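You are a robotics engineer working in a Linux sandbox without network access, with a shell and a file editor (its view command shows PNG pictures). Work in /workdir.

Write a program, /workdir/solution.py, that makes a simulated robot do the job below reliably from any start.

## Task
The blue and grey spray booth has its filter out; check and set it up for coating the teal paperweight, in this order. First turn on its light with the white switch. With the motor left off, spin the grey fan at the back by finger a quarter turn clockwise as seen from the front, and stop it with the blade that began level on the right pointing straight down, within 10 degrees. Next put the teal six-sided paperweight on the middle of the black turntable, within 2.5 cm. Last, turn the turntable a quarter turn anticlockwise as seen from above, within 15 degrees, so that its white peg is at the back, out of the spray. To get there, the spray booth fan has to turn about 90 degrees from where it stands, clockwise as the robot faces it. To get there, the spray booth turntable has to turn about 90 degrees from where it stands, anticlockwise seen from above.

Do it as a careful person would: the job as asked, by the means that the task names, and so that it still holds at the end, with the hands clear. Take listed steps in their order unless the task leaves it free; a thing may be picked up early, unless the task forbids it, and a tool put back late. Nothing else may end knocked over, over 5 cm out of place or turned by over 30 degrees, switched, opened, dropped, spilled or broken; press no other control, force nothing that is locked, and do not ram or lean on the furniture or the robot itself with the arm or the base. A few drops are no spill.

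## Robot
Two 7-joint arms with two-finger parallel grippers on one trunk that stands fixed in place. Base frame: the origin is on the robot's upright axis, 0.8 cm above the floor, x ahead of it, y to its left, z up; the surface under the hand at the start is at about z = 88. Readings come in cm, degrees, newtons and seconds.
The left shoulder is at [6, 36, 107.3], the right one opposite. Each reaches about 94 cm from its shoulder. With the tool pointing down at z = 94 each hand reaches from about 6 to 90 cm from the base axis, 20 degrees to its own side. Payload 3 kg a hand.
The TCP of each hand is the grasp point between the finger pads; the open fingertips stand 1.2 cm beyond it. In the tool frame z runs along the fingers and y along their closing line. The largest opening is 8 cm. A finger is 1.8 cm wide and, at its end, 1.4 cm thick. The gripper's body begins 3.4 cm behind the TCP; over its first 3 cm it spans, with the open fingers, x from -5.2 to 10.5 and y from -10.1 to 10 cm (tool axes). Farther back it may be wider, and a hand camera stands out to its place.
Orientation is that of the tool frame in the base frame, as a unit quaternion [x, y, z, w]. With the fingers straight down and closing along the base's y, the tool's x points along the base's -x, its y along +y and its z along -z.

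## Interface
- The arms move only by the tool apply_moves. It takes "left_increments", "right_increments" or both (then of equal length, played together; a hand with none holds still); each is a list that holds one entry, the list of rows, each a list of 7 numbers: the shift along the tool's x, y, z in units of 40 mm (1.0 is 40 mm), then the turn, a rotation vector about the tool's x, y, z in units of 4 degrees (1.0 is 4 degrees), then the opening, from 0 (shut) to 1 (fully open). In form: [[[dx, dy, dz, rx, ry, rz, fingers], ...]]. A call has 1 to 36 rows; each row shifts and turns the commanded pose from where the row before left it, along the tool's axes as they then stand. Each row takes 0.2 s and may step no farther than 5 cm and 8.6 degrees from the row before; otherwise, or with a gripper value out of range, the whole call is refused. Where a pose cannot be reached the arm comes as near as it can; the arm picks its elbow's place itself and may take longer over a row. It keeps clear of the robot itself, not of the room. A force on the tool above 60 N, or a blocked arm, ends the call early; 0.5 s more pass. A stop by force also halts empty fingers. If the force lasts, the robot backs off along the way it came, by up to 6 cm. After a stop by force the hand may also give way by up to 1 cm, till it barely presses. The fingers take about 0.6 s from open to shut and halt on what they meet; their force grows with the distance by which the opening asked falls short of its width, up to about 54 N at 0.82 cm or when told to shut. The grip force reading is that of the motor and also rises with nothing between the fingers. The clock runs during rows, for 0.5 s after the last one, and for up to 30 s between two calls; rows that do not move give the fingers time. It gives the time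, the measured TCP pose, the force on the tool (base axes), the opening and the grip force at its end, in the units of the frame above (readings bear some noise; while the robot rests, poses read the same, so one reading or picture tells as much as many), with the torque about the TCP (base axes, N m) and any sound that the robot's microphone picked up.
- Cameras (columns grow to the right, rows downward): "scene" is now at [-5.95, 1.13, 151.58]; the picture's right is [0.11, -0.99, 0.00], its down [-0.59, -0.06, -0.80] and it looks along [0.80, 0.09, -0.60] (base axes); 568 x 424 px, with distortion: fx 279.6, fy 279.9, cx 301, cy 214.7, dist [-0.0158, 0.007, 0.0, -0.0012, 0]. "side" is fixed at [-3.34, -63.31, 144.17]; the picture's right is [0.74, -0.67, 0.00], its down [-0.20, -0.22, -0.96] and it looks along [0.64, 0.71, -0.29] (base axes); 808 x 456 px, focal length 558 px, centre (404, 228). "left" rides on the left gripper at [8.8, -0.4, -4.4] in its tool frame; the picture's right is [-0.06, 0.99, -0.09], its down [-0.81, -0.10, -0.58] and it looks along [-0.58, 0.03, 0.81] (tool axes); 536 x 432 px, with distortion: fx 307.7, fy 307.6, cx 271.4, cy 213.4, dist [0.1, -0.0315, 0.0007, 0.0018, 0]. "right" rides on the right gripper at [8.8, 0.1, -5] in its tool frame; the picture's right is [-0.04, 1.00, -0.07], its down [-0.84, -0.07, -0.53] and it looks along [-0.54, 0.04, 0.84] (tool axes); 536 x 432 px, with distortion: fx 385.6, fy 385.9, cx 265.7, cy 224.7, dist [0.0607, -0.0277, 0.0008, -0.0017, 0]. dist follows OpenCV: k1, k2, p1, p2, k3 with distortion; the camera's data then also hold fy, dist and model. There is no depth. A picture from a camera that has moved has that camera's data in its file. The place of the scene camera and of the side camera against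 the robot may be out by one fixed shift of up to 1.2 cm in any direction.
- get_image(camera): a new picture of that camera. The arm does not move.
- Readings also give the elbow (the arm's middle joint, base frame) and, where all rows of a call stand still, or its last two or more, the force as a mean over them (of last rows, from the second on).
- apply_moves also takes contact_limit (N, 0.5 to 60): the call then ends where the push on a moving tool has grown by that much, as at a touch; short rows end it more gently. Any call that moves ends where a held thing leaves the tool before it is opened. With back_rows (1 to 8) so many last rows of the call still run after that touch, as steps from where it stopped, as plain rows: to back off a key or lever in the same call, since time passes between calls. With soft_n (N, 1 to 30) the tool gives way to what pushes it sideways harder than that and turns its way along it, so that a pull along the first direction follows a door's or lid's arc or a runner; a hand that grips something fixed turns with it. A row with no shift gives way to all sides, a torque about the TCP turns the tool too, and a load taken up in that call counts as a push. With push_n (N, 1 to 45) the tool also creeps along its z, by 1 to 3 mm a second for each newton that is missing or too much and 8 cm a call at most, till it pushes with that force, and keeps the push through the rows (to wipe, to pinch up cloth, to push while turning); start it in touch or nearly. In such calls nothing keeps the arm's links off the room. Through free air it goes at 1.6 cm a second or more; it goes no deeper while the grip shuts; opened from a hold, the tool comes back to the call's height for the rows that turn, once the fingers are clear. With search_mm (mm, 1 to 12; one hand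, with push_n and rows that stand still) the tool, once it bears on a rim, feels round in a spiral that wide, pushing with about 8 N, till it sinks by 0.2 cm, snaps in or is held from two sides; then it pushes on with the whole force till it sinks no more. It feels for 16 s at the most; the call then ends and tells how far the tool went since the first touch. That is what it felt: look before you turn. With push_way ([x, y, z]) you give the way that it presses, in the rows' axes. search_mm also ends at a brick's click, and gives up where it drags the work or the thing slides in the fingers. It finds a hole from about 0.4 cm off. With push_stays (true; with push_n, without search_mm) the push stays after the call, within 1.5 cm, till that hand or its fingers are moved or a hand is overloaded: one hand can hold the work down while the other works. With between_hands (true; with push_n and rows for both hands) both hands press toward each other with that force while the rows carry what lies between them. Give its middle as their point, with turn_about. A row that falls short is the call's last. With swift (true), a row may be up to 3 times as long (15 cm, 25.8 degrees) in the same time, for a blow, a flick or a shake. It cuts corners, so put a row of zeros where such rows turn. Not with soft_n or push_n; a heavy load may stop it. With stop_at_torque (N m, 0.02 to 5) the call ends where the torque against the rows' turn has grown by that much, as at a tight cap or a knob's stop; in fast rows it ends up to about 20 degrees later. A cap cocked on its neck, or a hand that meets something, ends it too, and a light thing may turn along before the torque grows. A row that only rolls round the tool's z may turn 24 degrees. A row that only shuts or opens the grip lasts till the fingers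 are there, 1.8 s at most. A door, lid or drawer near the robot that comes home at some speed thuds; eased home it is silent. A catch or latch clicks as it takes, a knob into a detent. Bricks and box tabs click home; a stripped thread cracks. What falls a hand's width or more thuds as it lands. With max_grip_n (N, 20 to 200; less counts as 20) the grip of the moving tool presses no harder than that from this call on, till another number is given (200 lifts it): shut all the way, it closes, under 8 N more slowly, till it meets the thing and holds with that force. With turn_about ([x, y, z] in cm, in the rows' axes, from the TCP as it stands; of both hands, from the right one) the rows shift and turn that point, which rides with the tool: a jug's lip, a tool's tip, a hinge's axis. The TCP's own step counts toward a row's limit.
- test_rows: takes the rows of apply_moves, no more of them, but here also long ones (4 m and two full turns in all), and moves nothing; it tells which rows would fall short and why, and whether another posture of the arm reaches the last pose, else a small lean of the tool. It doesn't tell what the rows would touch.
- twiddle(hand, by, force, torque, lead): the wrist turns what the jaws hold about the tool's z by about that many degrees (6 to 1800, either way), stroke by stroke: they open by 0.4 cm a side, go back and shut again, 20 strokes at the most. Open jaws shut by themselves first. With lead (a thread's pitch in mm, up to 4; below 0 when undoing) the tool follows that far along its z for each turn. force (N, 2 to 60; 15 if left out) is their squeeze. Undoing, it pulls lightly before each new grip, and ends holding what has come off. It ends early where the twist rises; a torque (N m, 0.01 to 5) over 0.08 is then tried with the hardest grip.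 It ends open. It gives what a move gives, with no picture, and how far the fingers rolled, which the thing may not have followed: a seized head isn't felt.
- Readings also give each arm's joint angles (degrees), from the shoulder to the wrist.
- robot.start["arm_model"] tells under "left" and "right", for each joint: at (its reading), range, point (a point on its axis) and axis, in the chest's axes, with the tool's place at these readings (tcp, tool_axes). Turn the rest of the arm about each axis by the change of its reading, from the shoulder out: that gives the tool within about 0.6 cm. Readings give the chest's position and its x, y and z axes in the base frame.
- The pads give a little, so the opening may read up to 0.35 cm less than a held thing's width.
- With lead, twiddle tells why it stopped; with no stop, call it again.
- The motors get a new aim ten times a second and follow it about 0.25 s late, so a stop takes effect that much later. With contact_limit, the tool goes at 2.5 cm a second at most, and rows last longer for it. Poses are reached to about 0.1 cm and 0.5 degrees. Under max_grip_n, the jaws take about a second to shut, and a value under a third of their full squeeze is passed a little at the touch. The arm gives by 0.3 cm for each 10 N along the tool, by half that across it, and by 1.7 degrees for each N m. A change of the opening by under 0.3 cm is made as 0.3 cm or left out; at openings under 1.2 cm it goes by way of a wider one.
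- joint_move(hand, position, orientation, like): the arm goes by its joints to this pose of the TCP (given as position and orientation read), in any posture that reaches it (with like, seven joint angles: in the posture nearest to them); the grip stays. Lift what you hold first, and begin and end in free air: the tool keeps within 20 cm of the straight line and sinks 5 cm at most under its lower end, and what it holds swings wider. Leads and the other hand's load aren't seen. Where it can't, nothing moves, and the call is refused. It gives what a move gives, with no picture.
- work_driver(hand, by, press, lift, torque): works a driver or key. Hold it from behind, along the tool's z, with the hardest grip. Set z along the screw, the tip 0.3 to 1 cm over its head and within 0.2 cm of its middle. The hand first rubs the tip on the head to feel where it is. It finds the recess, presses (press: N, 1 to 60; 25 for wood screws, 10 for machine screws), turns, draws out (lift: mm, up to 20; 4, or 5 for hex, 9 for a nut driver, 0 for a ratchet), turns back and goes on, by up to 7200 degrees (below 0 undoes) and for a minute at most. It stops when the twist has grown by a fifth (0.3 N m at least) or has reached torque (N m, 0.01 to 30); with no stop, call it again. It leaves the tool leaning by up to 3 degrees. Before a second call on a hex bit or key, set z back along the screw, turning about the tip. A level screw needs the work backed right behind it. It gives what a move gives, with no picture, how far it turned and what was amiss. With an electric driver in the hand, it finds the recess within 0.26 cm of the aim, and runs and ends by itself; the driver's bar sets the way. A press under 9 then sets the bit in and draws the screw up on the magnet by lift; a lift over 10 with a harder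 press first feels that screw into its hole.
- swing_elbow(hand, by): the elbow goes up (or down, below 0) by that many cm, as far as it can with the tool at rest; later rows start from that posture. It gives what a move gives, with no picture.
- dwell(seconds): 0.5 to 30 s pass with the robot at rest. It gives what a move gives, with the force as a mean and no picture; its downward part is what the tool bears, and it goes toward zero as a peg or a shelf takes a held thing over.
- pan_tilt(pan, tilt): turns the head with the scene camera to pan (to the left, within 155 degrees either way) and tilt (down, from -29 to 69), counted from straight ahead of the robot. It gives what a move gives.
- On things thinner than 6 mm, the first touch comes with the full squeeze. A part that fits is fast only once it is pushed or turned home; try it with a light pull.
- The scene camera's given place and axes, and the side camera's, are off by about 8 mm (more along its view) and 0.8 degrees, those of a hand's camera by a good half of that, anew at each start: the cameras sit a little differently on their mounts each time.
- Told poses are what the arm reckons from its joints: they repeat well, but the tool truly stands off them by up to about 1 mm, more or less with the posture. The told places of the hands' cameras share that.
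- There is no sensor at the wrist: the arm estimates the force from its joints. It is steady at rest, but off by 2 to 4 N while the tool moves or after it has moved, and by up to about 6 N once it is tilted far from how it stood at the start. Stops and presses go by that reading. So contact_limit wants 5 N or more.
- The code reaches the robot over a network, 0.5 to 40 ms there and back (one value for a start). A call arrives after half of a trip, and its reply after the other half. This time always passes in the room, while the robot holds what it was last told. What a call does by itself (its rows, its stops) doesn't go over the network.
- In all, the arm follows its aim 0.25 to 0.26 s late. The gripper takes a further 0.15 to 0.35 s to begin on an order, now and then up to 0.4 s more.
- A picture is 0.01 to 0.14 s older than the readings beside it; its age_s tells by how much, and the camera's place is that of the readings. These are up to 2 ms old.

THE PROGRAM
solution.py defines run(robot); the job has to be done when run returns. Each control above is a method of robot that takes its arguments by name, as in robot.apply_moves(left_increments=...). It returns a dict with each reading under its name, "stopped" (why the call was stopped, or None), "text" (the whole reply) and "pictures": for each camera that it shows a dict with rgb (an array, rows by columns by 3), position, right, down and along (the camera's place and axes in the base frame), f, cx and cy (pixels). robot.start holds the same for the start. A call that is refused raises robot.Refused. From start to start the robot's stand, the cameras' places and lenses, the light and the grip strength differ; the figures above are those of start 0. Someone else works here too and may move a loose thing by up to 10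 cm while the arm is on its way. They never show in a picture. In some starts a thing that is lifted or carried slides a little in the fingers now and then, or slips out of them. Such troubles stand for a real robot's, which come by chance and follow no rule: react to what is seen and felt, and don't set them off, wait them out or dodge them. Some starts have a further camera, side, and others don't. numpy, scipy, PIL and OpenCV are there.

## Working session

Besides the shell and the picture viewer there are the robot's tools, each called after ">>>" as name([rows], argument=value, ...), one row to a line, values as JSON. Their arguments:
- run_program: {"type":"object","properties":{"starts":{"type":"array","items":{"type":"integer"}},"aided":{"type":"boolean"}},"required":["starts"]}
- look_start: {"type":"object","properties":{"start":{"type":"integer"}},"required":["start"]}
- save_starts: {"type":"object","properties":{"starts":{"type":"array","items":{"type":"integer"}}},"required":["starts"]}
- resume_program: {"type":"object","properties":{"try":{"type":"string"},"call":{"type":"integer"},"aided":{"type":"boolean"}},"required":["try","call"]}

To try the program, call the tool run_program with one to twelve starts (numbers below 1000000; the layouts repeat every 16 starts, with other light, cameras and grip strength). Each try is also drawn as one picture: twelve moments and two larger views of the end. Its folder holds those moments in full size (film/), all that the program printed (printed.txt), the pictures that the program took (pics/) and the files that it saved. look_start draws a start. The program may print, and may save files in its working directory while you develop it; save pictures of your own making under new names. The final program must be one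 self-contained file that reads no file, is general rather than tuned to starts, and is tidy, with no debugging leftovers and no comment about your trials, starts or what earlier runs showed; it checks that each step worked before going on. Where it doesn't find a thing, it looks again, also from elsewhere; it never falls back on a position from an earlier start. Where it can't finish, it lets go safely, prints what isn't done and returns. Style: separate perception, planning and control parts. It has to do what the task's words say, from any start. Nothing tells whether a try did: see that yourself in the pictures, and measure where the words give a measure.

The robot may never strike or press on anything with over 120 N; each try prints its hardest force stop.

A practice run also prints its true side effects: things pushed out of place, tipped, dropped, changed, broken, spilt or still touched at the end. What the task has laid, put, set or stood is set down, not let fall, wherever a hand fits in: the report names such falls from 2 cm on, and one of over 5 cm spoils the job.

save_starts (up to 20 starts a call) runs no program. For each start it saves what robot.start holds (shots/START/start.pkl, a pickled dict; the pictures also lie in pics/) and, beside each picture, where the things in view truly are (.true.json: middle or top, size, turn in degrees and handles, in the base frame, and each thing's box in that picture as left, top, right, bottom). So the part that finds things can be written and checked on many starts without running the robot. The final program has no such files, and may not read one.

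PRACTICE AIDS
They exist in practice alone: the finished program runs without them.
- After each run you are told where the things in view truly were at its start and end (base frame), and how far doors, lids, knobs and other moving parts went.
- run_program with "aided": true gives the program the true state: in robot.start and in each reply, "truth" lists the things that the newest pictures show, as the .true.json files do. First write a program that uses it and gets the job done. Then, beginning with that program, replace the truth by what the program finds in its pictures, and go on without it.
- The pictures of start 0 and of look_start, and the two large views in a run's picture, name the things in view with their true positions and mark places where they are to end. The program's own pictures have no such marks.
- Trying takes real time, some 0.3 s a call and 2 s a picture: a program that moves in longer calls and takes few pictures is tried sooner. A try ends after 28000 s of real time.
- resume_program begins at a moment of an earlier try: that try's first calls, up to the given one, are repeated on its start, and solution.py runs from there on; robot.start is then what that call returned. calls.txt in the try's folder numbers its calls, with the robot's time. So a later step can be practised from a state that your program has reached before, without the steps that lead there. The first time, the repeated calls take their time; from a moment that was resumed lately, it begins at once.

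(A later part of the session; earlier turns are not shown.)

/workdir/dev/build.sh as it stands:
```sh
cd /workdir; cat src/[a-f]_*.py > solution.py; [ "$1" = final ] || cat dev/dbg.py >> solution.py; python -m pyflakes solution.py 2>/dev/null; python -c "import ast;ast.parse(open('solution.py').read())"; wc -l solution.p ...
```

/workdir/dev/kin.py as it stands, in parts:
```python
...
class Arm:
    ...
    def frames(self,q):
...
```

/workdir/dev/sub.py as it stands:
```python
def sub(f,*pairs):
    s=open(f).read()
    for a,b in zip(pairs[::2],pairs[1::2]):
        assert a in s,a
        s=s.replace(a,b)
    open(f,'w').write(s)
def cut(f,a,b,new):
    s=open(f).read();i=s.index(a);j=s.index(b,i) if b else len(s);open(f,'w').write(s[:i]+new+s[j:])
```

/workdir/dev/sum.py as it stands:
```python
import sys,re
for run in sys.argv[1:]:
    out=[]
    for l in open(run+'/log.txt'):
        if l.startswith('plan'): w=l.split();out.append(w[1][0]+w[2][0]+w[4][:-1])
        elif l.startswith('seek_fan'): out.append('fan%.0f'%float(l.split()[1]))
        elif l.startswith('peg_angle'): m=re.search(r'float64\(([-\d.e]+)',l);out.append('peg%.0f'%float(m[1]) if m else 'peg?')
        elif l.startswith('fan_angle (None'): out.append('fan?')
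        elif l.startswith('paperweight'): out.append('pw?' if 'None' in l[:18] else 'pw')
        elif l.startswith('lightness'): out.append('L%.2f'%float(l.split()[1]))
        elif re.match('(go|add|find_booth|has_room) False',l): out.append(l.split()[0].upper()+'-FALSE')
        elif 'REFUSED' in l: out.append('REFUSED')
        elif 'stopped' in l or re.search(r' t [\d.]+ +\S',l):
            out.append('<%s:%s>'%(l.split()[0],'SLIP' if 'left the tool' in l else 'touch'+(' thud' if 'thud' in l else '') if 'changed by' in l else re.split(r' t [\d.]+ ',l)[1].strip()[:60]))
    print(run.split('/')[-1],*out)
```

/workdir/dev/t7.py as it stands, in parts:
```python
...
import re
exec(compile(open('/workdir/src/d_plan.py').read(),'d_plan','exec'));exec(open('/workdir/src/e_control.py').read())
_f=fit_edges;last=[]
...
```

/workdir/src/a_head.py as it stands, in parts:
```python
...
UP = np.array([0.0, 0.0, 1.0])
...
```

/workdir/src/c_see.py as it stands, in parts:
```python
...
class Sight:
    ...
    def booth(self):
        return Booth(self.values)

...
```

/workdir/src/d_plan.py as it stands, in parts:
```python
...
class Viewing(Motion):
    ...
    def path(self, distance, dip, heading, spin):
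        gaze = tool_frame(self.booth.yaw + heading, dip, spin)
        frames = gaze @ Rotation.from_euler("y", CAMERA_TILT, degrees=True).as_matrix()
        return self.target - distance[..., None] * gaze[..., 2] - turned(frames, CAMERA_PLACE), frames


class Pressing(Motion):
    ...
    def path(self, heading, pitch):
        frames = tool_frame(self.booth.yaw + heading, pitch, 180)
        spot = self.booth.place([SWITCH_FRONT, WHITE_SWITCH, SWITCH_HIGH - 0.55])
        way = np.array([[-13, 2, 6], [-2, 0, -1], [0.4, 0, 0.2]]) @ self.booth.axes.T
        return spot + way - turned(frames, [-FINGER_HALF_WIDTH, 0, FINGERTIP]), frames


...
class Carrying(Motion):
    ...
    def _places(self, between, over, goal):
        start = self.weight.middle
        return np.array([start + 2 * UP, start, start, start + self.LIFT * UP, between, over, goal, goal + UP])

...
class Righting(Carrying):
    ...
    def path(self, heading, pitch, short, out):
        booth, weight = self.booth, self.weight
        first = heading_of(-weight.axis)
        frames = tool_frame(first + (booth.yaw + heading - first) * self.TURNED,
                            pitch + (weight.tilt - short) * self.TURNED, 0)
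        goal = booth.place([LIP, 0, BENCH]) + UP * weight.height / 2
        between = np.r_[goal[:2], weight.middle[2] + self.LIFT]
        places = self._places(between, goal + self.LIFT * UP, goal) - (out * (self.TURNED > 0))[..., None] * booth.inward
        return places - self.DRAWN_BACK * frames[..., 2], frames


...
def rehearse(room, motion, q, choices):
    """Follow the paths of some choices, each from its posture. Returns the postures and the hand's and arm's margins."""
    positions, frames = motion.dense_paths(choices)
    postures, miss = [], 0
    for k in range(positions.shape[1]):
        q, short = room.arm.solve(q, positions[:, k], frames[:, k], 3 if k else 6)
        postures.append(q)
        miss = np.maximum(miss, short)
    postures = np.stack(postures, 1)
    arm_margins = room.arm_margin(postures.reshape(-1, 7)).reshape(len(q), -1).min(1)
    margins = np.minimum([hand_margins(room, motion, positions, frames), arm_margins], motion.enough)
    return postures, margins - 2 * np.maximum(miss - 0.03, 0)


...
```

```bash
cd /workdir && python dev/sum.py runs/016* | cut -c1-420; for s in 23 120 124 102; do echo == $s; grep -v " jm " runs/016_start$s/log.txt | sed -n '/DROP/,$p' | cut -c1-170 | grep -v "img\|^go" | head -24; done
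```

```text
016_start102 Vl6.9 Vr2.0 Pr2.0 <39:touch> L-0.07 L-0.06 <43:touch> L-0.07 L-0.06 <47:touch> L0.40 L-0.06 fan-0 Sr0.4 Sl0.7 fan-48 Sl0.8 Sr0.3 fan-92 pw? Vl4.0 pw peg? Vl4.0 peg-88 Cl1.1 Cr1.8 pw pw pw Rr0.4 Rl0.3 Rr0.3 Rl0.3 Rr0.4 Rl0.3 Rr0.4 Rl0.3
016_start120 Vl7.0 Vr4.0 Pr2.0 <27:touch> L0.37 L-0.07 fan-0 Sr1.3 fan-44 Sr1.3 fan-88 pw? Vr4.0 pw peg-90 Cr2.0 pw pw pw Rr2.0 pw pw <83:touch> pw Cr2.0 pw pw <99:touch> pw peg-90 Dr2.0 <107:touch> pw peg-1
016_start124 Vl7.0 Vr4.0 Pr1.9 <26:touch> L0.31 L-0.08 fan-0 Sr1.3 fan-44 Sr1.3 fan-89 pw? Vr4.0 pw peg-89 Cr2.0 pw pw pw Cr2.0 pw pw <82:touch> pw peg-91 Dr2.0 <90:touch> pw peg-2
016_start23 Vl7.0 Vr4.0 Pr2.0 <25:touch> L-0.04 L-0.05 <29:touch> L0.33 L-0.05 fan0 Sr0.9 Sl0.9 fan-46 Sr1.2 fan-89 pw? Vr4.0 pw peg-89 Cr2.0 pw pw pw Cr2.0 pw pw <86:touch> pw peg-93 Dr2.0 <94:touch> pw peg1
== 23
DROP at 10.99377264373414
    72 mv right [50.5, 2.83, 89.81] [ 35.  24.  16. 116. -58.  58. -51.] F [0.4, 1.3, 0.7] op 8.01 t 144.7  
    73 mv right [46.59, 6.03, 97.04] [ 37.  17.  20. 114. -50.  66. -55.] F [1.0, -0.2, 1.1] op 8.01 t 146.4  
paperweight [49.99  3.06 85.14] turn -33.3 size [4.93 4.25] tilt 21 [-0.35  0.03  0.94] {} (0.5s)
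plan Carrying right margin 2.00 [ -0.51 -16.11  54.63   0.08] [ 42.  13.  25. 124. -67.  69. -36.] by  (2.5s)
    75 mv right [46.6, 6.04, 97.02] [ 37.  18.  20. 114. -50.  66. -55.] F [0.9, -0.1, 1.3] op 0.0 t 152.9  
has_room True [2. 2.] (0.0s)
    77 mv right [40.28, 7.43, 97.89] [ 45.  13.  22. 124. -66.  69. -36.] F [2.4, -0.5, 2.9] op 7.99 t 155.8  
paperweight [49.9   3.11 85.01] turn -33.5 size [4.93 4.25] tilt 22 [-0.38  0.03  0.92] {} (0.5s)
has_room True [2.   1.63] (0.0s)
    79 mv right [45.63, 4.93, 91.22] [ 40.  21.  20. 123. -78.  65. -29.] F [1.9, 1.1, 3.7] op 7.99 t 160.4  
paperweight [49.66  3.11 85.14] turn -32.6 size [4.93 4.25] tilt 11 [-0.19 -0.01  0.98] {} (0.5s)
has_room True [2. 2.] (0.0s)
    81 mv right [49.65, 3.1, 88.04] [ 33.  24.  18. 121. -74.  53. -39.] F [-0.8, 1.8, 2.1] op 7.99 t 164.0  
    82 mv right [49.64, 3.09, 88.03] [ 33.  24.  18. 121. -74.  53. -39.] F [-0.8, 1.8, 1.9] op 4.84 t 166.3  
    83 mv right [49.6, 3.08, 89.78] [ 33.  22.  19. 122. -72.  53. -41.] F [1.1, 1.3, -1.2] op 4.84 t 167.6  
    84 mv right [49.66, 3.14, 89.77] [ 27.  21.  21. 122. -64.  46. -59.] F [-0.6, 0.2, 0.2] op 4.84 t 168.7  
    85 mv right [62.06, 3.37, 89.75] [ 22.  31.  18. 107. -69.  36. -78.] F [-1.1, -0.4, 0.7] op 4.84 t 174.1  
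    86 mv right [62.12, 3.44, 89.15] [ 22.  32.  17. 107. -70.  36. -78.] F [-0.2, 1.5, 3.0] op 4.84 t 175.8 stopped in row 6 (right hand): the force on the tool changed 
    87 mv right [62.11, 3.44, 89.15] [ 22.  32.  17. 107. -70.  36. -78.] F [-0.2, 1.4, 3.1] op 8.01 t 177.1  
    88 mv right [57.53, 4.24, 96.68] [ 21.  20.  22. 114. -61.  40. -82.] F [1.6, -0.7, 1.2] op 8.01 t 178.8  
paperweight [62.58  3.2  86.49] turn -12.0 size [4.93 4.25] tilt 0 [-0.  0.  1.] {} (0.1s)
peg_angle (np.float64(-92.53134087561055), None) (0.0s)
plan Dragging right margin 2.00 [ -4.65   0.24  54.92 182.35] [ 24.  22.  24. 110. -60.  44. -82.] by 92.53134087561055 (2.5s)
== 120
DROP at 9.964341070605682
    68 mv right [52.46, -8.14, 102.16] [ 26.   2.  15. 128. -51.  57. -65.] F [-1.8, -0.1, 1.2] op 7.99 t 127.2  
    69 mv right [48.53, -4.66, 109.26] [ 30.  -4.  18. 124. -44.  67. -69.] F [0.4, -0.1, -0.3] op 7.99 t 128.9  
paperweight [46.8  -7.1  97.08] turn 203.1 size [5.26 4.88] tilt 95 [-0.99  0.12 -0.09] {} (0.5s)
plan Righting right margin 2.00 [-22.39  33.74  20.71   7.75] [ 39. -31.  18. 156. -64.  45. -71.] by  (2.3s)
    71 mv right [48.52, -4.65, 109.26] [ 30.  -4.  18. 124. -44.  67. -69.] F [0.3, -0.1, -0.2] op 0.0 t 133.3  
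has_room True [2. 2.] (0.0s)
    74 mv right [36.12, -5.81, 108.95] [ 38. -32.  19. 156. -64.  44. -72.] F [-1.9, 0.4, 1.2] op 7.99 t 137.4  
paperweight [46.75 -7.13 96.95] turn 203.6 size [5.26 4.87] tilt 93 [-0.99  0.12 -0.05] {} (0.5s)
has_room True [2. 2.] (0.0s)
    76 mv right [42.17, -6.65, 102.56] [ 30. -17.  18. 152. -83.  38. -57.] F [-2.1, 0.2, 2.8] op 7.99 t 141.9  
paperweight [46.71 -7.16 96.98] turn 202.6 size [5.26 4.87] tilt 92 [-0.99  0.12 -0.04] {} (0.5s)
has_room True [2. 2.] (0.0s)
    78 mv right [46.71, -7.21, 99.58] [ 26.  -8.  16. 147. -94.  37. -50.] F [-3.4, 0.7, 2.4] op 7.99 t 145.4  
    79 mv right [46.71, -7.22, 99.58] [ 26.  -8.  16. 147. -94.  37. -50.] F [-3.4, 0.7, 2.4] op 5.83 t 147.3  
    80 mv right [46.73, -7.22, 101.39] [ 26. -10.  16. 148. -91.  36. -54.] F [-1.9, -0.4, -1.0] op 5.83 t 148.5  
    81 mv right [38.64, -9.3, 101.39] [ 39. -23.   5. 156. -36.  36. -96.] F [-0.5, 1.1, -0.1] op 5.78 t 152.3  
    82 mv right [38.69, -9.33, 100.23] [  51.  -12.  -16.  141.   10.   60. -131.] F [0.3, -1.3, 0.1] op 5.78 t 154.4  
    83 mv right [38.74, -9.32, 99.56] [  51.  -11.  -16.  142.   11.   58. -132.] F [0.6, -0.2, 1.5] op 5.78 t 156.2 stopped in row 6 (right hand): the force on the tool 
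    84 mv right [38.74, -9.32, 99.55] [  51.  -11.  -16.  142.   11.   58. -132.] F [0.4, -0.1, 1.6] op 7.97 t 157.5  
    85 mv right [40.75, -10.0, 108.2] [  49.  -15.  -16.  132.    8.   72. -130.] F [-0.4, -0.7, 0.5] op 7.97 t 159.2  
paperweight [38.69 -9.42 96.03] turn -45.0 size [5.27 4.88] tilt 0 [-0.   -0.01  1.  ] {} (0.2s)
plan Carrying right margin 2.00 [ -0.5  -20.56  56.08   0.08] [ 38. -21.  22. 135. -26.  75. -67.] by  (2.8s)
    87 mv right [40.73, -9.99, 108.27] [  49.  -15.  -16.  132.    8.   72. -130.] F [-0.7, -0.8, 0.6] op 0.0 t 164.1  
== 124
DROP at 10.082275338028738
    67 mv right [57.86, -6.17, 104.16] [ 24.  13.  17. 111. -48.  69. -63.] F [-2.6, 2.9, 1.1] op 7.97 t 130.5  
    68 mv right [54.7, -2.08, 111.28] [ 28.  10.  20. 104. -44.  79. -66.] F [-2.4, 2.6, -0.2] op 7.97 t 132.4  
paperweight [56.06 -5.16 99.11] turn -34.7 size [5.3  4.91] tilt 22 [-0.37  0.03  0.93] {} (0.5s)
plan Carrying right margin 2.00 [ -0.02 -15.97  51.34   0.08] [ 32.  -6.  25. 128. -63.  67. -52.] by  (2.4s)
    70 mv right [54.71, -2.08, 111.27] [ 28.  10.  20. 104. -44.  79. -66.] F [-2.4, 2.7, -0.3] op 0.0 t 139.1  
has_room True [2. 2.] (0.0s)
    73 mv right [46.01, -0.23, 111.57] [ 32.  -6.  24. 128. -63.  67. -52.] F [-3.2, 3.4, 0.1] op 8.01 t 143.0  
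paperweight [56.   -5.16 98.86] turn -34.7 size [5.3  4.91] tilt 24 [-0.4   0.03  0.92] {} (0.6s)
has_room True [2. 2.] (0.0s)
    75 mv right [51.57, -3.11, 105.22] [ 29.   2.  21. 129. -75.  61. -44.] F [-3.9, 3.2, -0.8] op 8.01 t 147.7  
paperweight [55.73 -4.94 98.96] turn -32.9 size [5.3  4.91] tilt 14 [-0.22 -0.1   0.97] {} (0.5s)
has_room True [2. 2.] (0.0s)
    77 mv right [55.64, -4.95, 102.44] [ 24.   4.  16. 128. -69.  44. -52.] F [-2.1, 1.4, -0.3] op 8.01 t 151.6  
    78 mv right [55.62, -4.98, 102.43] [ 24.   4.  16. 128. -69.  44. -52.] F [-2.0, 2.6, 0.2] op 5.07 t 153.8  
    79 mv right [55.62, -4.99, 104.26] [ 24.   2.  16. 128. -67.  45. -55.] F [-1.9, 2.9, -2.2] op 5.07 t 155.0  
    80 mv right [55.69, -4.91, 104.23] [ 23.   4.  17. 123. -51.  50. -78.] F [-2.6, 3.4, -2.0] op 5.07 t 156.2  
    81 mv right [68.76, -7.88, 104.21] [ 17.  17.  12. 107. -54.  42. -92.] F [-2.8, 1.8, -2.8] op 5.07 t 162.1  
    82 mv right [68.75, -7.86, 103.9] [ 17.  18.  12. 107. -54.  42. -92.] F [-2.4, 1.5, -0.7] op 5.07 t 163.6 stopped in row 5 (right hand): the force on the tool change
    83 mv right [68.75, -7.87, 103.9] [ 17.  18.  12. 107. -54.  42. -92.] F [-2.5, 1.5, -0.9] op 7.96 t 164.9  
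    84 mv right [64.1, -5.97, 111.07] [ 19.   8.  15. 110. -47.  49. -96.] F [-0.6, 1.9, -0.8] op 7.96 t 166.6  
paperweight [ 69.16  -8.12 100.58] turn -26.5 size [5.29 4.91] tilt 0 [ 0. -0.  1.] {} (0.1s)
peg_angle (np.float64(-90.77941130297825), None) (0.0s)
plan Dragging right margin 2.00 [ -4.54   0.25  53.92 185.3 ] [ 23.  10.  15. 104. -42.  54. -98.] by 90.77941130297825 (2.7s)
== 102
DROP at 9.881398089377655
    116 mv right [44.06, -15.38, 81.07] [ -26.   36.   63.  146. -100.   71.  -28.] F [0.7, -2.4, -0.5] op 8.0 t 215.0  
    117 mv right [39.57, -12.08, 87.72] [-35.  27.  83. 150. -85.  71. -32.] F [-1.2, -2.5, -2.7] op 8.0 t 216.7  
paperweight [ 38.56 -14.61  76.53] turn 200.3 size [4.7  3.97] tilt 98 [-0.96  0.22 -0.14] {} (0.5s)
plan Righting right margin 0.40 [-30.87  27.31  25.44   5.31] [ -26.   90.   78.  171. -137.  144.  -40.] by  (2.3s)
plan Righting left margin 0.37 [35.23 38.73 27.94  7.19] [ 92.  14. -20. 136. -89.  38. -41.] by  (2.2s)
plan Righting right margin 0.37 [-33.7   26.69  24.29   4.77] [ -25.   90.   77.  170. -136.  144.  -38.] by  (2.3s)
plan Righting left margin 0.38 [36.73 39.56 28.    8.12] [ 93.  14. -21. 136. -89.  37. -42.] by  (2.3s)
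plan Righting right margin 0.41 [-32.51  26.34  23.11   5.34] [ -24.   89.   77.  170. -136.  144.  -38.] by  (2.3s)
plan Righting left margin 0.37 [35.3  38.59 28.    7.72] [ 93.  14. -20. 136. -90.  38. -40.] by  (2.3s)
plan Righting right margin 0.44 [-32.25  26.24  25.87   5.15] [ -24.   89.   77.  170. -136.  145.  -38.] by  (2.2s)
plan Righting left margin 0.36 [34.88 38.54 28.    7.57] [ 92.  14. -20. 136. -90.  38. -40.] by  (2.3s)
    119 mv right [39.56, -12.07, 87.7] [-35.  27.  83. 150. -85.  71. -32.] F [-1.5, -2.2, -2.4] op 0.0 t 237.7  
```

```bash
cd /workdir && python - <<'E'
import sys;sys.path.insert(0,'dev')
from sub import *
sub('src/d_plan.py','''        places = self._places(between, goal + self.LIFT * UP, goal) - (out * (self.TURNED > 0))[..., None] * booth.inward
        return places - self.DRAWN_BACK * frames[..., 2], frames''','''        off_lip = (out * (self.TURNED > 0))[..., None] * booth.inward
        return self._places(between, goal + self.LIFT * UP, goal) - off_lip - self.DRAWN_BACK * frames[..., 2], frames''',
'''"""Follow the paths of some choices, each from its posture. Returns the postures and the hand's and arm's margins."""''',
'''"""Follow the paths of some choices, each from its posture. Returns the postures and the margins (hand, arm)."""''')
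E
awk 'length>120{print FILENAME": "FNR}' src/*.py; sh dev/build.sh; rm -rf src_016; cp -r src src_016; du -sh runs; df -h . | tail -1
```

```text
1407 solution.py
1.3G	runs
/dev/vda        252G  3.1G   79G   4% /
```

>>> run_program(starts=[1008,1009,1010,1011,1012,1013,1014,1015,1018,1019,1022,1023])

```text
start 1008: the program ran to its end; ended at 199 s after 101 calls; force stops 0; side effects: none; picture: runs/017_start1008/film.png
truly, at the start (base frame, cm): spray booth light switch middle [58.5, -17.6, 126.3], turned to -0.0 degrees (shut 0.0, open 24.0); spray booth fan middle [87.6, 0.6, 107.6], turned to -0.0 degrees (shut 0.0, open 360.0); dull resin paperweight middle [41.9, 0.5, 90.4], turned 91.0 degrees; top of the spray booth turntable top [65.2, 0.1, 90.5], turned -89.0 degrees; spray booth turntable middle [65.2, 0.0, 90.0], turned to 0.0 degrees (shut 0.0, open 360.0); spray booth fan switch middle [58.4, -12.7, 126.3], turned to -0.0 degrees (shut 0.0, open 24.0); can of gold spray paint button middle [43.5, 31.0, 106.3], slid to -0.0 (shut 0.0, open 0.3); can of clear sealer button middle [60.4, 28.7, 106.3], slid to -0.0 (shut 0.0, open 0.3)
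truly, at the end (base frame, cm): spray booth light switch middle [58.5, -17.6, 126.4], turned to 24.0 degrees (shut 0.0, open 24.0); spray booth fan middle [87.6, 0.6, 107.6], turned to 88.9 degrees (shut 0.0, open 360.0); dull resin paperweight middle [65.2, 0.0, 92.8], turned -138.0 degrees; top of the spray booth turntable top [65.2, 0.1, 90.5], turned 0.0 degrees; spray booth turntable middle [65.3, 0.1, 90.0], turned to 88.8 degrees (shut 0.0, open 360.0); can of gold spray paint button middle [43.5, 31.0, 106.3], slid to -0.0 (shut 0.0, open 0.3)
truly, parts that move: spray booth light switch turns from 0 (shut) to 24 (open) degrees: -0 at the start, -0 to 24 on the way, 24 at the end; spray booth fan turns from 0 (shut) to 360 (open) degrees: -0 at the start, -0 to 88.9 on the way, 88.9 at the end; spray booth turntable turns from 0 (shut) to 360 (open) degrees: 0 at the start, -2.1 to 88.8 on the way, 88.8 at the end; spray booth fan switch turns from 0 (shut) to 24 (open) degrees: -0 at the start, -0 to -0 on the way, -0 at the end; can of gold spray paint button slides from 0 (shut) to 3 (open) mm: -0 at the start, -0 to -0 on the way, -0 at the end; can of clear sealer button slides from 0 (shut) to 3 (open) mm: -0 at the start, -0 to -0 on the way, -0 at the end; machine counter acrylics drawer slides from 0 (shut) to 389 (open) mm: 0 at the start, 0 to 0 on the way, 0 at the end; machine counter clay drawer slides from 0 (shut) to 389 (open) mm: 0 at the start, 0 to 0 on the way, 0 at the end

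start 1009: the program ran to its end; ended at 202 s after 106 calls; force stops 0; side effects: none; picture: runs/017_start1009/film.png
truly, at the start (base frame, cm): spray booth light switch middle [47.8, -25.0, 114.3], turned to -0.0 degrees (shut 0.0, open 24.0); spray booth fan middle [77.3, -10.7, 97.6], turned to 0.0 degrees (shut 0.0, open 360.0); dull resin paperweight middle [33.9, -6.2, 82.1], turned 85.0 degrees; top of the spray booth turntable top [56.0, -8.9, 82.1], turned -95.0 degrees; spray booth turntable middle [56.0, -9.0, 81.7], turned to 0.0 degrees (shut 0.0, open 360.0); spray booth fan switch middle [48.2, -20.4, 114.3], turned to -0.0 degrees (shut 0.0, open 24.0); can of clear sealer button middle [53.8, 17.2, 96.3], slid to -0.0 (shut 0.0, open 0.3); can of gold spray paint button middle [39.3, 21.7, 96.3], slid to -0.0 (shut 0.0, open 0.3)
truly, at the end (base frame, cm): spray booth light switch middle [47.8, -25.0, 114.5], turned to 24.0 degrees (shut 0.0, open 24.0); spray booth fan middle [77.3, -10.7, 97.6], turned to 90.5 degrees (shut 0.0, open 360.0); dull resin paperweight middle [56.1, -8.8, 84.3], turned 177.0 degrees; top of the spray booth turntable top [56.0, -8.9, 82.1], turned -3.0 degrees; spray booth turntable middle [56.1, -8.9, 81.7], turned to 91.5 degrees (shut 0.0, open 360.0); spray booth fan switch middle [48.2, -20.4, 114.3], turned to -0.0 degrees (shut 0.0, open 24.0)
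truly, parts that move: spray booth light switch turns from 0 (shut) to 24 (open) degrees: -0 at the start, -0 to 24 on the way, 24 at the end; spray booth fan turns from 0 (shut) to 360 (open) degrees: 0 at the start, 0 to 90.5 on the way, 90.5 at the end; spray booth turntable turns from 0 (shut) to 360 (open) degrees: 0 at the start, 0 to 91.8 on the way, 91.5 at the end; spray booth fan switch turns from 0 (shut) to 24 (open) degrees: -0 at the start, -0 to -0 on the way, -0 at the end; can of clear sealer button slides from 0 (shut) to 3 (open) mm: -0 at the start, -0 to -0 on the way, -0 at the end; can of gold spray paint button slides from 0 (shut) to 3 (open) mm: -0 at the start, -0 to -0 on the way, -0 at the end; machine counter acrylics drawer slides from 0 (shut) to 372 (open) mm: 0 at the start, 0 to 0 on the way, 0 at the end; mug press clamp slides from 0 (shut) to 19 (open) mm: -0 at the start, -0 to -0 on the way, -0 at the end

start 1010: the program crashed; ended at 60 s after 37 calls; force stops 0; side effects: none; picture: runs/017_start1010/film.png
truly, at the start (base frame, cm): spray booth light switch middle [51.5, -21.6, 131.7], turned to -0.0 degrees (shut 0.0, open 24.0); spray booth fan middle [82.8, -3.2, 112.4], turned to -0.0 degrees (shut 0.0, open 360.0); dull resin paperweight middle [34.5, -2.0, 94.7], turned 90.0 degrees; top of the spray booth turntable top [59.1, -3.1, 94.7], turned -90.0 degrees; spray booth turntable middle [59.1, -3.2, 94.2], turned to 0.0 degrees (shut 0.0, open 360.0); spray booth fan switch middle [51.5, -16.5, 131.7], turned to -0.0 degrees (shut 0.0, open 24.0); can of gold spray paint button middle [38.5, 27.8, 111.0], slid to -0.0 (shut 0.0, open 0.3)
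truly, at the end (base frame, cm): spray booth light switch middle [51.5, -21.6, 131.8], turned to 24.0 degrees (shut 0.0, open 24.0); spray booth fan middle [82.8, -3.2, 112.4], turned to -0.0 degrees (shut 0.0, open 360.0); dull resin paperweight middle [34.5, -2.0, 94.7], turned 90.0 degrees; top of the spray booth turntable top [59.1, -3.1, 94.7], turned -90.0 degrees; spray booth turntable middle [59.1, -3.2, 94.2], turned to 0.0 degrees (shut 0.0, open 360.0); spray booth fan switch middle [51.5, -16.5, 131.7], turned to -0.0 degrees (shut 0.0, open 24.0); can of clear sealer button middle [54.4, 30.5, 111.0], slid to -0.0 (shut 0.0, open 0.3); can of clear sealer middle [54.4, 30.5, 101.0], turned -51.0 degrees; can of gold spray paint button middle [38.5, 27.8, 111.0], slid to -0.0 (shut 0.0, open 0.3); paint bottle middle [89.7, -25.9, 97.4], turned -117.0 degrees; can of gold spray paint middle [38.5, 27.8, 101.0], turned -127.0 degrees
truly, parts that move: spray booth light switch turns from 0 (shut) to 24 (open) degrees: -0 at the start, -0 to 24 on the way, 24 at the end; spray booth fan turns from 0 (shut) to 360 (open) degrees: -0 at the start, -0 to -0 on the way, -0 at the end; spray booth turntable turns from 0 (shut) to 360 (open) degrees: 0 at the start, 0 to 0 on the way, 0 at the end; spray booth fan switch turns from 0 (shut) to 24 (open) degrees: -0 at the start, -0 to -0 on the way, -0 at the end; can of gold spray paint button slides from 0 (shut) to 3 (open) mm: -0 at the start, -0 to -0 on the way, -0 at the end; can of clear sealer button slides from 0 (shut) to 3 (open) mm: -0 at the start, -0 to -0 on the way, -0 at the end
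solution.py:28: RuntimeWarning: invalid value encountered in divide
  return v / np.linalg.norm(v, axis=-1, keepdims=True)
solution.py:333: RuntimeWarning: invalid value encountered in cast
  counts = 1 + (np.linalg.norm(corners[edges[:, 0]] - corners[edges[:, 1]], axis=1) / spacing).astype(int)
Traceback (most recent call last):
  File "solution.py", line 1361, in run
    steps[name]()
    ~~~~~~~~~~~^^
  File "solution.py", line 1270, in turn_fan
    by = self.stroke_fan(angle, force=12 + 2 * stroke, untouched=stroke == 0)
  File "solution.py", line 1285, in stroke_fan
    self.sight.add(self.look())
    ~~~~~~~~~~~~~~^^^^^^^^^^^^^
  File "solution.py", line 1394, in g
    t=time.time();r=f(self,*a,**k);log(name,show(self,r,*a),'(%.1fs)'%(time.time()-t));return r
                    ~^^^^^^^^^^^^^
  File "solution.py", line 504, in add
    values, counts = self._fit(self.values, (16, 10, 6, 4, 3))
                     ~~~~~~~~~^^^^^^^^^^^^^^^^^^^^^^^^^^^^^^^^
  File "solution.py", line 483, in _fit
    return fit_edges(self._scenes, values, usual, self.SPREAD, reaches)
  File "solution.py", line 393, in fit_edges
    outlines = [Outline(view, solids, reach, **options) for view, solids in scenes(values)]
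                ~~~~~~~^^^^^^^^^^^^^^^^^^^^^^^^^^^^^^^^
  File "solution.py", line 334, in __init__
    self.ends = np.repeat(edges, counts, axis=0)
                ~~~~~~~~~^^^^^^^^^^^^^^^^^^^^^^^
ValueError: repeats may not contain negative values.

start 1011: the program ran to its end; ended at 182 s after 87 calls; force stops 0; side effects: none; picture: runs/017_start1011/film.png
truly, at the start (base frame, cm): spray booth light switch middle [60.2, -29.6, 119.2], turned to -0.0 degrees (shut 0.0, open 24.0); spray booth fan middle [88.0, -11.4, 101.7], turned to 0.0 degrees (shut 0.0, open 360.0); dull resin paperweight middle [43.7, -12.5, 85.5], turned 93.0 degrees; top of the spray booth turntable top [66.3, -12.4, 85.6], turned -87.0 degrees; spray booth turntable middle [66.3, -12.5, 85.2], turned to 0.0 degrees (shut 0.0, open 360.0); spray booth fan switch middle [60.0, -24.9, 119.2], turned to -0.0 degrees (shut 0.0, open 24.0); can of gold spray paint button middle [46.5, 16.4, 100.4], slid to -0.0 (shut 0.0, open 0.3); can of clear sealer button middle [63.3, 14.5, 100.4], slid to -0.0 (shut 0.0, open 0.3)
truly, at the end (base frame, cm): spray booth light switch middle [60.2, -29.6, 119.3], turned to 24.0 degrees (shut 0.0, open 24.0); spray booth fan middle [88.0, -11.4, 101.7], turned to 88.9 degrees (shut 0.0, open 360.0); dull resin paperweight middle [66.4, -12.4, 87.8], turned -142.0 degrees; top of the spray booth turntable top [66.3, -12.4, 85.6], turned 0.0 degrees; spray booth turntable middle [66.4, -12.4, 85.2], turned to 87.2 degrees (shut 0.0, open 360.0)
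truly, parts that move: spray booth light switch turns from 0 (shut) to 24 (open) degrees: -0 at the start, -0 to 24 on the way, 24 at the end; spray booth fan turns from 0 (shut) to 360 (open) degrees: 0 at the start, 0 to 88.9 on the way, 88.9 at the end; spray booth turntable turns from 0 (shut) to 360 (open) degrees: 0 at the start, 0 to 87.2 on the way, 87.2 at the end; spray booth fan switch turns from 0 (shut) to 24 (open) degrees: -0 at the start, -0 to -0 on the way, -0 at the end; can of gold spray paint button slides from 0 (shut) to 3 (open) mm: -0 at the start, -0 to -0 on the way, -0 at the end; can of clear sealer button slides from 0 (shut) to 3 (open) mm: -0 at the start, -0 to -0 on the way, -0 at the end; machine counter acrylics drawer slides from 0 (shut) to 377 (open) mm: 0 at the start, 0 to 0 on the way, 0 at the end; machine counter clay drawer slides from 0 (shut) to 377 (open) mm: 0 at the start, 0 to 0 on the way, 0 at the end

start 1012: the program ran to its end; ended at 197 s after 103 calls; force stops 0; side effects: none; picture: runs/017_start1012/film.png
truly, at the start (base frame, cm): spray booth light switch middle [55.8, -36.6, 131.7], turned to -0.0 degrees (shut 0.0, open 24.0); spray booth fan middle [88.3, -20.1, 112.4], turned to -0.0 degrees (shut 0.0, open 360.0); dull resin paperweight middle [39.9, -15.9, 94.5], turned 86.0 degrees; top of the spray booth turntable top [64.6, -18.5, 94.6], turned -94.0 degrees; spray booth turntable middle [64.6, -18.7, 94.1], turned to 0.0 degrees (shut 0.0, open 360.0); spray booth fan switch middle [56.2, -31.4, 131.7], turned to -0.0 degrees (shut 0.0, open 24.0); can of gold spray paint button middle [44.1, 15.9, 110.9], slid to -0.0 (shut 0.0, open 0.3)
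truly, at the end (base frame, cm): spray booth light switch middle [55.8, -36.6, 131.8], turned to 24.0 degrees (shut 0.0, open 24.0); spray booth fan middle [88.3, -20.1, 112.4], turned to 88.3 degrees (shut 0.0, open 360.0); dull resin paperweight middle [64.5, -18.4, 97.0], turned -177.0 degrees; top of the spray booth turntable top [64.6, -18.5, 94.6], turned -3.0 degrees; spray booth turntable middle [64.7, -18.6, 94.1], turned to 90.4 degrees (shut 0.0, open 360.0); spray booth fan switch middle [56.2, -31.4, 131.7], turned to -0.0 degrees (shut 0.0, open 24.0)
truly, parts that move: spray booth light switch turns from 0 (shut) to 24 (open) degrees: -0 at the start, -0 to 24 on the way, 24 at the end; spray booth fan turns from 0 (shut) to 360 (open) degrees: -0 at the start, -0 to 88.3 on the way, 88.3 at the end; spray booth turntable turns from 0 (shut) to 360 (open) degrees: 0 at the start, -1.3 to 90.5 on the way, 90.4 at the end; spray booth fan switch turns from 0 (shut) to 24 (open) degrees: -0 at the start, -0 to -0 on the way, -0 at the end; can of gold spray paint button slides from 0 (shut) to 3 (open) mm: -0 at the start, -0 to -0 on the way, -0 at the end; can of clear sealer button slides from 0 (shut) to 3 (open) mm: -0 at the start, -0 to -0 on the way, -0 at the end; mug press power switch turns from 0 (shut) to 24 (open) degrees: -0 at the start, -0 to -0 on the way, -0 at the end; machine counter acrylics drawer slides from 0 (shut) to 413 (open) mm: 0 at the start, 0 to 0 on the way, 0 at the end

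start 1013: the program ran to its end; ended at 177 s after 88 calls; force stops 0; side effects: none; picture: runs/017_start1013/film.png
truly, at the start (base frame, cm): spray booth light switch middle [64.8, -31.2, 135.2], turned to -0.0 degrees (shut 0.0, open 24.0); spray booth fan middle [95.2, -10.9, 115.5], turned to -0.0 degrees (shut 0.0, open 360.0); dull resin paperweight middle [46.5, -12.5, 97.1], turned 93.0 degrees; top of the spray booth turntable top [71.4, -12.2, 97.3], turned -87.0 degrees; spray booth turntable middle [71.4, -12.3, 96.8], turned to 0.0 degrees (shut 0.0, open 360.0); spray booth fan switch middle [64.5, -26.0, 135.2], turned to -0.0 degrees (shut 0.0, open 24.0); can of gold spray paint button middle [47.3, 19.1, 114.0], slid to -0.0 (shut 0.0, open 0.3); can of clear sealer button middle [58.9, 22.4, 114.0], slid to -0.0 (shut 0.0, open 0.3)
truly, at the end (base frame, cm): spray booth light switch middle [64.8, -31.2, 135.3], turned to 24.0 degrees (shut 0.0, open 24.0); spray booth fan middle [95.2, -10.9, 115.5], turned to 90.7 degrees (shut 0.0, open 360.0); dull resin paperweight middle [71.3, -12.0, 99.7], turned -141.0 degrees; top of the spray booth turntable top [71.4, -12.2, 97.3], turned 2.0 degrees; spray booth turntable middle [71.5, -12.2, 96.8], turned to 89.3 degrees (shut 0.0, open 360.0); spray booth fan switch middle [64.5, -26.0, 135.2], turned to -0.0 degrees (shut 0.0, open 24.0); can of gold spray paint button middle [47.3, 19.1, 114.0], slid to -0.0 (shut 0.0, open 0.3)
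truly, parts that move: spray booth light switch turns from 0 (shut) to 24 (open) degrees: -0 at the start, -0 to 24 on the way, 24 at the end; spray booth fan turns from 0 (shut) to 360 (open) degrees: -0 at the start, -0 to 90.7 on the way, 90.7 at the end; spray booth turntable turns from 0 (shut) to 360 (open) degrees: 0 at the start, 0 to 89.4 on the way, 89.3 at the end; spray booth fan switch turns from 0 (shut) to 24 (open) degrees: -0 at the start, -0 to -0 on the way, -0 at the end; can of gold spray paint button slides from 0 (shut) to 3 (open) mm: -0 at the start, -0 to -0 on the way, -0 at the end; can of clear sealer button slides from 0 (shut) to 3 (open) mm: -0 at the start, -0 to -0 on the way, -0 at the end; machine counter acrylics drawer slides from 0 (shut) to 414 (open) mm: 0 at the start, 0 to 0 on the way, 0 at the end; machine counter clay drawer slides from 0 (shut) to 414 (open) mm: 0 at the start, 0 to 0 on the way, 0 at the end

start 1014: the program ran to its end; ended at 239 s after 134 calls; force stops 0; side effects: none; picture: runs/017_start1014/film.png
truly, at the start (base frame, cm): spray booth light switch middle [48.7, -31.9, 108.9], turned to -0.0 degrees (shut 0.0, open 24.0); spray booth fan middle [74.6, -12.0, 92.8], turned to -0.0 degrees (shut 0.0, open 360.0); dull resin paperweight middle [31.3, -16.4, 78.0], turned 97.0 degrees; top of the spray booth turntable top [53.4, -14.6, 78.0], turned -83.0 degrees; spray booth turntable middle [53.4, -14.7, 77.6], turned to 0.0 degrees (shut 0.0, open 360.0); spray booth fan switch middle [48.1, -27.4, 108.9], turned to -0.0 degrees (shut 0.0, open 24.0); can of clear sealer button middle [42.6, 18.0, 91.6], slid to -0.0 (shut 0.0, open 0.3); can of gold spray paint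 button middle [29.7, 10.9, 91.6], slid to -0.0 (shut 0.0, open 0.3)
truly, at the end (base frame, cm): spray booth light switch middle [48.7, -31.9, 109.0], turned to 24.0 degrees (shut 0.0, open 24.0); spray booth fan middle [74.6, -12.0, 92.8], turned to 88.9 degrees (shut 0.0, open 360.0); dull resin paperweight middle [53.4, -14.6, 80.1], turned -133.0 degrees; top of the spray booth turntable top [53.4, -14.6, 78.0], turned 4.0 degrees; spray booth turntable middle [53.5, -14.6, 77.6], turned to 86.7 degrees (shut 0.0, open 360.0); travel tumbler middle [69.1, 49.0, 140.7], turned -6.0 degrees; travel tumbler middle [67.0, 60.1, 140.7], turned -8.0 degrees; travel tumbler middle [67.0, 68.9, 140.7], turned -168.0 degrees
truly, parts that move: spray booth light switch turns from 0 (shut) to 24 (open) degrees: -0 at the start, -0 to 24 on the way, 24 at the end; spray booth fan turns from 0 (shut) to 360 (open) degrees: -0 at the start, -0 to 88.9 on the way, 88.9 at the end; spray booth turntable turns from 0 (shut) to 360 (open) degrees: 0 at the start, -1.1 to 86.7 on the way, 86.7 at the end; spray booth fan switch turns from 0 (shut) to 24 (open) degrees: -0 at the start, -0 to -0 on the way, -0 at the end; can of clear sealer button slides from 0 (shut) to 3 (open) mm: -0 at the start, -0 to -0 on the way, -0 at the end; can of gold spray paint button slides from 0 (shut) to 3 (open) mm: -0 at the start, -0 to -0 on the way, -0 at the end; machine counter acrylics drawer slides from 0 (shut) to 370 (open) mm: 0 at the start, 0 to 0 on the way, 0 at the end; mug press clamp slides from 0 (shut) to 19 (open) mm: -0 at the start, -0 to -0 on the way, -0 at the end

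start 1015: the program ran to its end; ended at 194 s after 99 calls; force stops 0; side effects: none; picture: runs/017_start1015/film.png
truly, at the start (base frame, cm): spray booth light switch middle [56.3, -15.7, 120.2], turned to -0.0 degrees (shut 0.0, open 24.0); spray booth fan middle [85.5, 5.6, 102.7], turned to -0.0 degrees (shut 0.0, open 360.0); dull resin paperweight middle [37.4, 2.1, 86.3], turned 95.0 degrees; top of the spray booth turntable top [62.0, 3.4, 86.5], turned -85.0 degrees; spray booth turntable middle [62.0, 3.3, 86.1], turned to 0.0 degrees (shut 0.0, open 360.0); spray booth fan switch middle [55.8, -10.6, 120.2], turned to -0.0 degrees (shut 0.0, open 24.0); can of gold spray paint button middle [38.3, 34.3, 101.4], slid to -0.0 (shut 0.0, open 0.3); can of clear sealer button middle [51.3, 37.1, 101.4], slid to -0.0 (shut 0.0, open 0.3)
truly, at the end (base frame, cm): spray booth light switch middle [56.3, -15.7, 120.3], turned to 24.0 degrees (shut 0.0, open 24.0); spray booth fan middle [85.5, 5.6, 102.7], turned to 91.1 degrees (shut 0.0, open 360.0); dull resin paperweight middle [62.0, 3.5, 88.6], turned -134.0 degrees; top of the spray booth turntable top [62.0, 3.4, 86.5], turned 5.0 degrees; spray booth turntable middle [62.1, 3.4, 86.1], turned to 89.8 degrees (shut 0.0, open 360.0)
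truly, parts that move: spray booth light switch turns from 0 (shut) to 24 (open) degrees: -0 at the start, -0 to 24 on the way, 24 at the end; spray booth fan turns from 0 (shut) to 360 (open) degrees: -0 at the start, -0 to 91.1 on the way, 91.1 at the end; spray booth turntable turns from 0 (shut) to 360 (open) degrees: 0 at the start, -0.8 to 89.8 on the way, 89.8 at the end; spray booth fan switch turns from 0 (shut) to 24 (open) degrees: -0 at the start, -0 to -0 on the way, -0 at the end; can of gold spray paint button slides from 0 (shut) to 3 (open) mm: -0 at the start, -0 to -0 on the way, -0 at the end; can of clear sealer button slides from 0 (shut) to 3 (open) mm: -0 at the start, -0 to -0 on the way, -0 at the end; machine counter acrylics drawer slides from 0 (shut) to 410 (open) mm: 0 at the start, 0 to 0 on the way, 0 at the end; machine counter clay drawer slides from 0 (shut) to 410 (open) mm: 0 at the start, 0 to 0 on the way, 0 at the end

start 1018: the program ran to its end; ended at 226 s after 125 calls; force stops 1, the hardest at 82 N; side effects: none; picture: runs/017_start1018/film.png
truly, at the start (base frame, cm): spray booth light switch middle [48.7, -23.5, 109.6], turned to -0.0 degrees (shut 0.0, open 24.0); spray booth fan middle [74.7, -4.0, 93.5], turned to -0.0 degrees (shut 0.0, open 360.0); dull resin paperweight middle [31.6, -7.8, 78.4], turned 96.0 degrees; top of the spray booth turntable top [53.6, -6.3, 78.6], turned -84.0 degrees; spray booth turntable middle [53.6, -6.4, 78.2], turned to 0.0 degrees (shut 0.0, open 360.0); spray booth fan switch middle [48.2, -19.0, 109.6], turned to -0.0 degrees (shut 0.0, open 24.0); can of clear sealer button middle [46.2, 23.2, 92.3], slid to -0.0 (shut 0.0, open 0.3)
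truly, at the end (base frame, cm): spray booth light switch middle [48.7, -23.5, 109.7], turned to 24.0 degrees (shut 0.0, open 24.0); spray booth fan middle [74.7, -4.0, 93.5], turned to 91.9 degrees (shut 0.0, open 360.0); dull resin paperweight middle [53.7, -6.3, 80.5], turned -151.0 degrees; top of the spray booth turntable top [53.6, -6.3, 78.6], turned 4.0 degrees; spray booth turntable middle [53.7, -6.3, 78.2], turned to 88.2 degrees (shut 0.0, open 360.0); travel tumbler middle [70.0, 56.7, 141.4], turned -6.0 degrees; travel tumbler middle [68.0, 67.8, 141.4], turned -9.0 degrees
truly, parts that move: spray booth light switch turns from 0 (shut) to 24 (open) degrees: -0 at the start, -0 to 24 on the way, 24 at the end; spray booth fan turns from 0 (shut) to 360 (open) degrees: -0 at the start, -0 to 91.9 on the way, 91.9 at the end; spray booth turntable turns from 0 (shut) to 360 (open) degrees: 0 at the start, -0.1 to 88.2 on the way, 88.2 at the end; spray booth fan switch turns from 0 (shut) to 24 (open) degrees: -0 at the start, -0 to -0 on the way, -0 at the end; can of clear sealer button slides from 0 (shut) to 3 (open) mm: -0 at the start, -0 to -0 on the way, -0 at the end; can of gold spray paint button slides from 0 (shut) to 3 (open) mm: -0 at the start, -0 to -0 on the way, -0 at the end; machine counter acrylics drawer slides from 0 (shut) to 368 (open) mm: 0 at the start, 0 to 0 on the way, 0 at the end; mug press clamp slides from 0 (shut) to 19 (open) mm: -0 at the start, -0 to -0 on the way, -0 at the end

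start 1019: the program ran to its end; ended at 182 s after 88 calls; force stops 0; side effects: none; picture: runs/017_start1019/film.png
truly, at the start (base frame, cm): spray booth light switch middle [62.6, -14.6, 119.0], turned to -0.0 degrees (shut 0.0, open 24.0); spray booth fan middle [90.9, 4.9, 101.4], turned to 0.0 degrees (shut 0.0, open 360.0); dull resin paperweight middle [45.1, 2.8, 85.0], turned 94.0 degrees; top of the spray booth turntable top [68.5, 3.3, 85.2], turned -86.0 degrees; spray booth turntable middle [68.5, 3.2, 84.7], turned to 0.0 degrees (shut 0.0, open 360.0); spray booth fan switch middle [62.2, -9.8, 119.0], turned to -0.0 degrees (shut 0.0, open 24.0); can of gold spray paint button middle [46.9, 33.0, 100.1], slid to -0.0 (shut 0.0, open 0.3)
truly, at the end (base frame, cm): spray booth light switch middle [62.6, -14.6, 119.1], turned to 24.0 degrees (shut 0.0, open 24.0); spray booth fan middle [90.9, 4.9, 101.4], turned to 87.2 degrees (shut 0.0, open 360.0); dull resin paperweight middle [68.6, 3.5, 87.3], turned 177.0 degrees; top of the spray booth turntable top [68.5, 3.3, 85.2], turned 3.0 degrees; spray booth turntable middle [68.6, 3.4, 84.7], turned to 88.8 degrees (shut 0.0, open 360.0)
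truly, parts that move: spray booth light switch turns from 0 (shut) to 24 (open) degrees: -0 at the start, -0 to 24 on the way, 24 at the end; spray booth fan turns from 0 (shut) to 360 (open) degrees: 0 at the start, 0 to 87.2 on the way, 87.2 at the end; spray booth turntable turns from 0 (shut) to 360 (open) degrees: 0 at the start, -1.4 to 88.9 on the way, 88.8 at the end; spray booth fan switch turns from 0 (shut) to 24 (open) degrees: -0 at the start, -0 to -0 on the way, -0 at the end; can of gold spray paint button slides from 0 (shut) to 3 (open) mm: -0 at the start, -0 to -0 on the way, -0 at the end; can of clear sealer button slides from 0 (shut) to 3 (open) mm: -0 at the start, -0 to -0 on the way, -0 at the end; machine counter acrylics drawer slides from 0 (shut) to 390 (open) mm: 0 at the start, 0 to 0 on the way, 0 at the end; machine counter clay drawer slides from 0 (shut) to 390 (open) mm: 0 at the start, 0 to 0 on the way, 0 at the end

start 1022: the program ran to its end; ended at 175 s after 86 calls; force stops 0; side effects: none; picture: runs/017_start1022/film.png
truly, at the start (base frame, cm): spray booth light switch middle [66.5, -32.3, 122.7], turned to -0.0 degrees (shut 0.0, open 24.0); spray booth fan middle [93.6, -13.9, 104.6], turned to -0.0 degrees (shut 0.0, open 360.0); dull resin paperweight middle [50.0, -15.7, 87.7], turned 94.0 degrees; top of the spray booth turntable top [72.3, -15.2, 87.9], turned -86.0 degrees; spray booth turntable middle [72.3, -15.3, 87.5], turned to 0.0 degrees (shut 0.0, open 360.0); can of gold spray paint button middle [50.5, 13.2, 103.3], slid to -0.0 (shut 0.0, open 0.3); spray booth fan switch middle [66.2, -27.7, 122.7], turned to -0.0 degrees (shut 0.0, open 24.0); can of clear sealer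 button middle [68.8, 10.0, 103.3], slid to -0.0 (shut 0.0, open 0.3); can of gold spray paint middle [50.5, 13.2, 93.9], turned -85.0 degrees
truly, at the end (base frame, cm): spray booth light switch middle [66.5, -32.3, 122.9], turned to 24.0 degrees (shut 0.0, open 24.0); spray booth fan middle [93.6, -13.9, 104.6], turned to 88.6 degrees (shut 0.0, open 360.0); dull resin paperweight middle [72.3, -15.2, 90.1], turned -143.0 degrees; top of the spray booth turntable top [72.3, -15.2, 87.9], turned 3.0 degrees; spray booth turntable middle [72.4, -15.2, 87.5], turned to 89.2 degrees (shut 0.0, open 360.0)
truly, parts that move: spray booth light switch turns from 0 (shut) to 24 (open) degrees: -0 at the start, -0 to 24 on the way, 24 at the end; spray booth fan turns from 0 (shut) to 360 (open) degrees: -0 at the start, -0 to 88.6 on the way, 88.6 at the end; spray booth turntable turns from 0 (shut) to 360 (open) degrees: 0 at the start, 0 to 89.2 on the way, 89.2 at the end; can of gold spray paint button slides from 0 (shut) to 3 (open) mm: -0 at the start, -0 to -0 on the way, -0 at the end; spray booth fan switch turns from 0 (shut) to 24 (open) degrees: -0 at the start, -0 to -0 on the way, -0 at the end; can of clear sealer button slides from 0 (shut) to 3 (open) mm: -0 at the start, -0 to -0 on the way, -0 at the end; mug press power switch turns from 0 (shut) to 24 (open) degrees: -0 at the start, -0 to -0 on the way, -0 at the end; machine counter acrylics drawer slides from 0 (shut) to 371 (open) mm: 0 at the start, 0 to 0 on the way, 0 at the end

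start 1023: the program ran to its end; ended at 206 s after 107 calls; force stops 0; side effects: none; picture: runs/017_start1023/film.png
truly, at the start (base frame, cm): spray booth light switch middle [49.8, -13.9, 118.0], turned to -0.0 degrees (shut 0.0, open 24.0); spray booth fan middle [77.7, 5.5, 100.7], turned to 0.0 degrees (shut 0.0, open 360.0); dull resin paperweight middle [32.4, 3.2, 84.5], turned 94.0 degrees; top of the spray booth turntable top [55.6, 3.9, 84.7], turned -86.0 degrees; spray booth turntable middle [55.6, 3.8, 84.2], turned to 0.0 degrees (shut 0.0, open 360.0); spray booth fan switch middle [49.4, -9.1, 118.0], turned to -0.0 degrees (shut 0.0, open 24.0); can of clear sealer button middle [46.8, 35.6, 99.4], slid to -0.0 (shut 0.0, open 0.3); can of gold spray paint button middle [33.9, 32.4, 99.4], slid to -0.0 (shut 0.0, open 0.3)
truly, at the end (base frame, cm): spray booth light switch middle [49.8, -13.9, 118.2], turned to 24.0 degrees (shut 0.0, open 24.0); spray booth fan middle [77.7, 5.5, 100.7], turned to 89.7 degrees (shut 0.0, open 360.0); dull resin paperweight middle [55.6, 3.9, 86.8], turned 127.0 degrees; top of the spray booth turntable top [55.6, 3.9, 84.7], turned 2.0 degrees; spray booth turntable middle [55.7, 3.9, 84.2], turned to 88.3 degrees (shut 0.0, open 360.0)
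truly, parts that move: spray booth light switch turns from 0 (shut) to 24 (open) degrees: -0 at the start, -0 to 24 on the way, 24 at the end; spray booth fan turns from 0 (shut) to 360 (open) degrees: 0 at the start, 0 to 89.7 on the way, 89.7 at the end; spray booth turntable turns from 0 (shut) to 360 (open) degrees: 0 at the start, 0 to 88.6 on the way, 88.3 at the end; spray booth fan switch turns from 0 (shut) to 24 (open) degrees: -0 at the start, -0 to -0 on the way, -0 at the end; can of clear sealer button slides from 0 (shut) to 3 (open) mm: -0 at the start, -0 to -0 on the way, -0 at the end; can of gold spray paint button slides from 0 (shut) to 3 (open) mm: -0 at the start, -0 to -0 on the way, -0 at the end; machine counter acrylics drawer slides from 0 (shut) to 385 (open) mm: 0 at the start, 0 to 0 on the way, 0 at the end; mug press clamp slides from 0 (shut) to 20 (open) mm: -0 at the start, -0 to -0 on the way, -0 at the end
```

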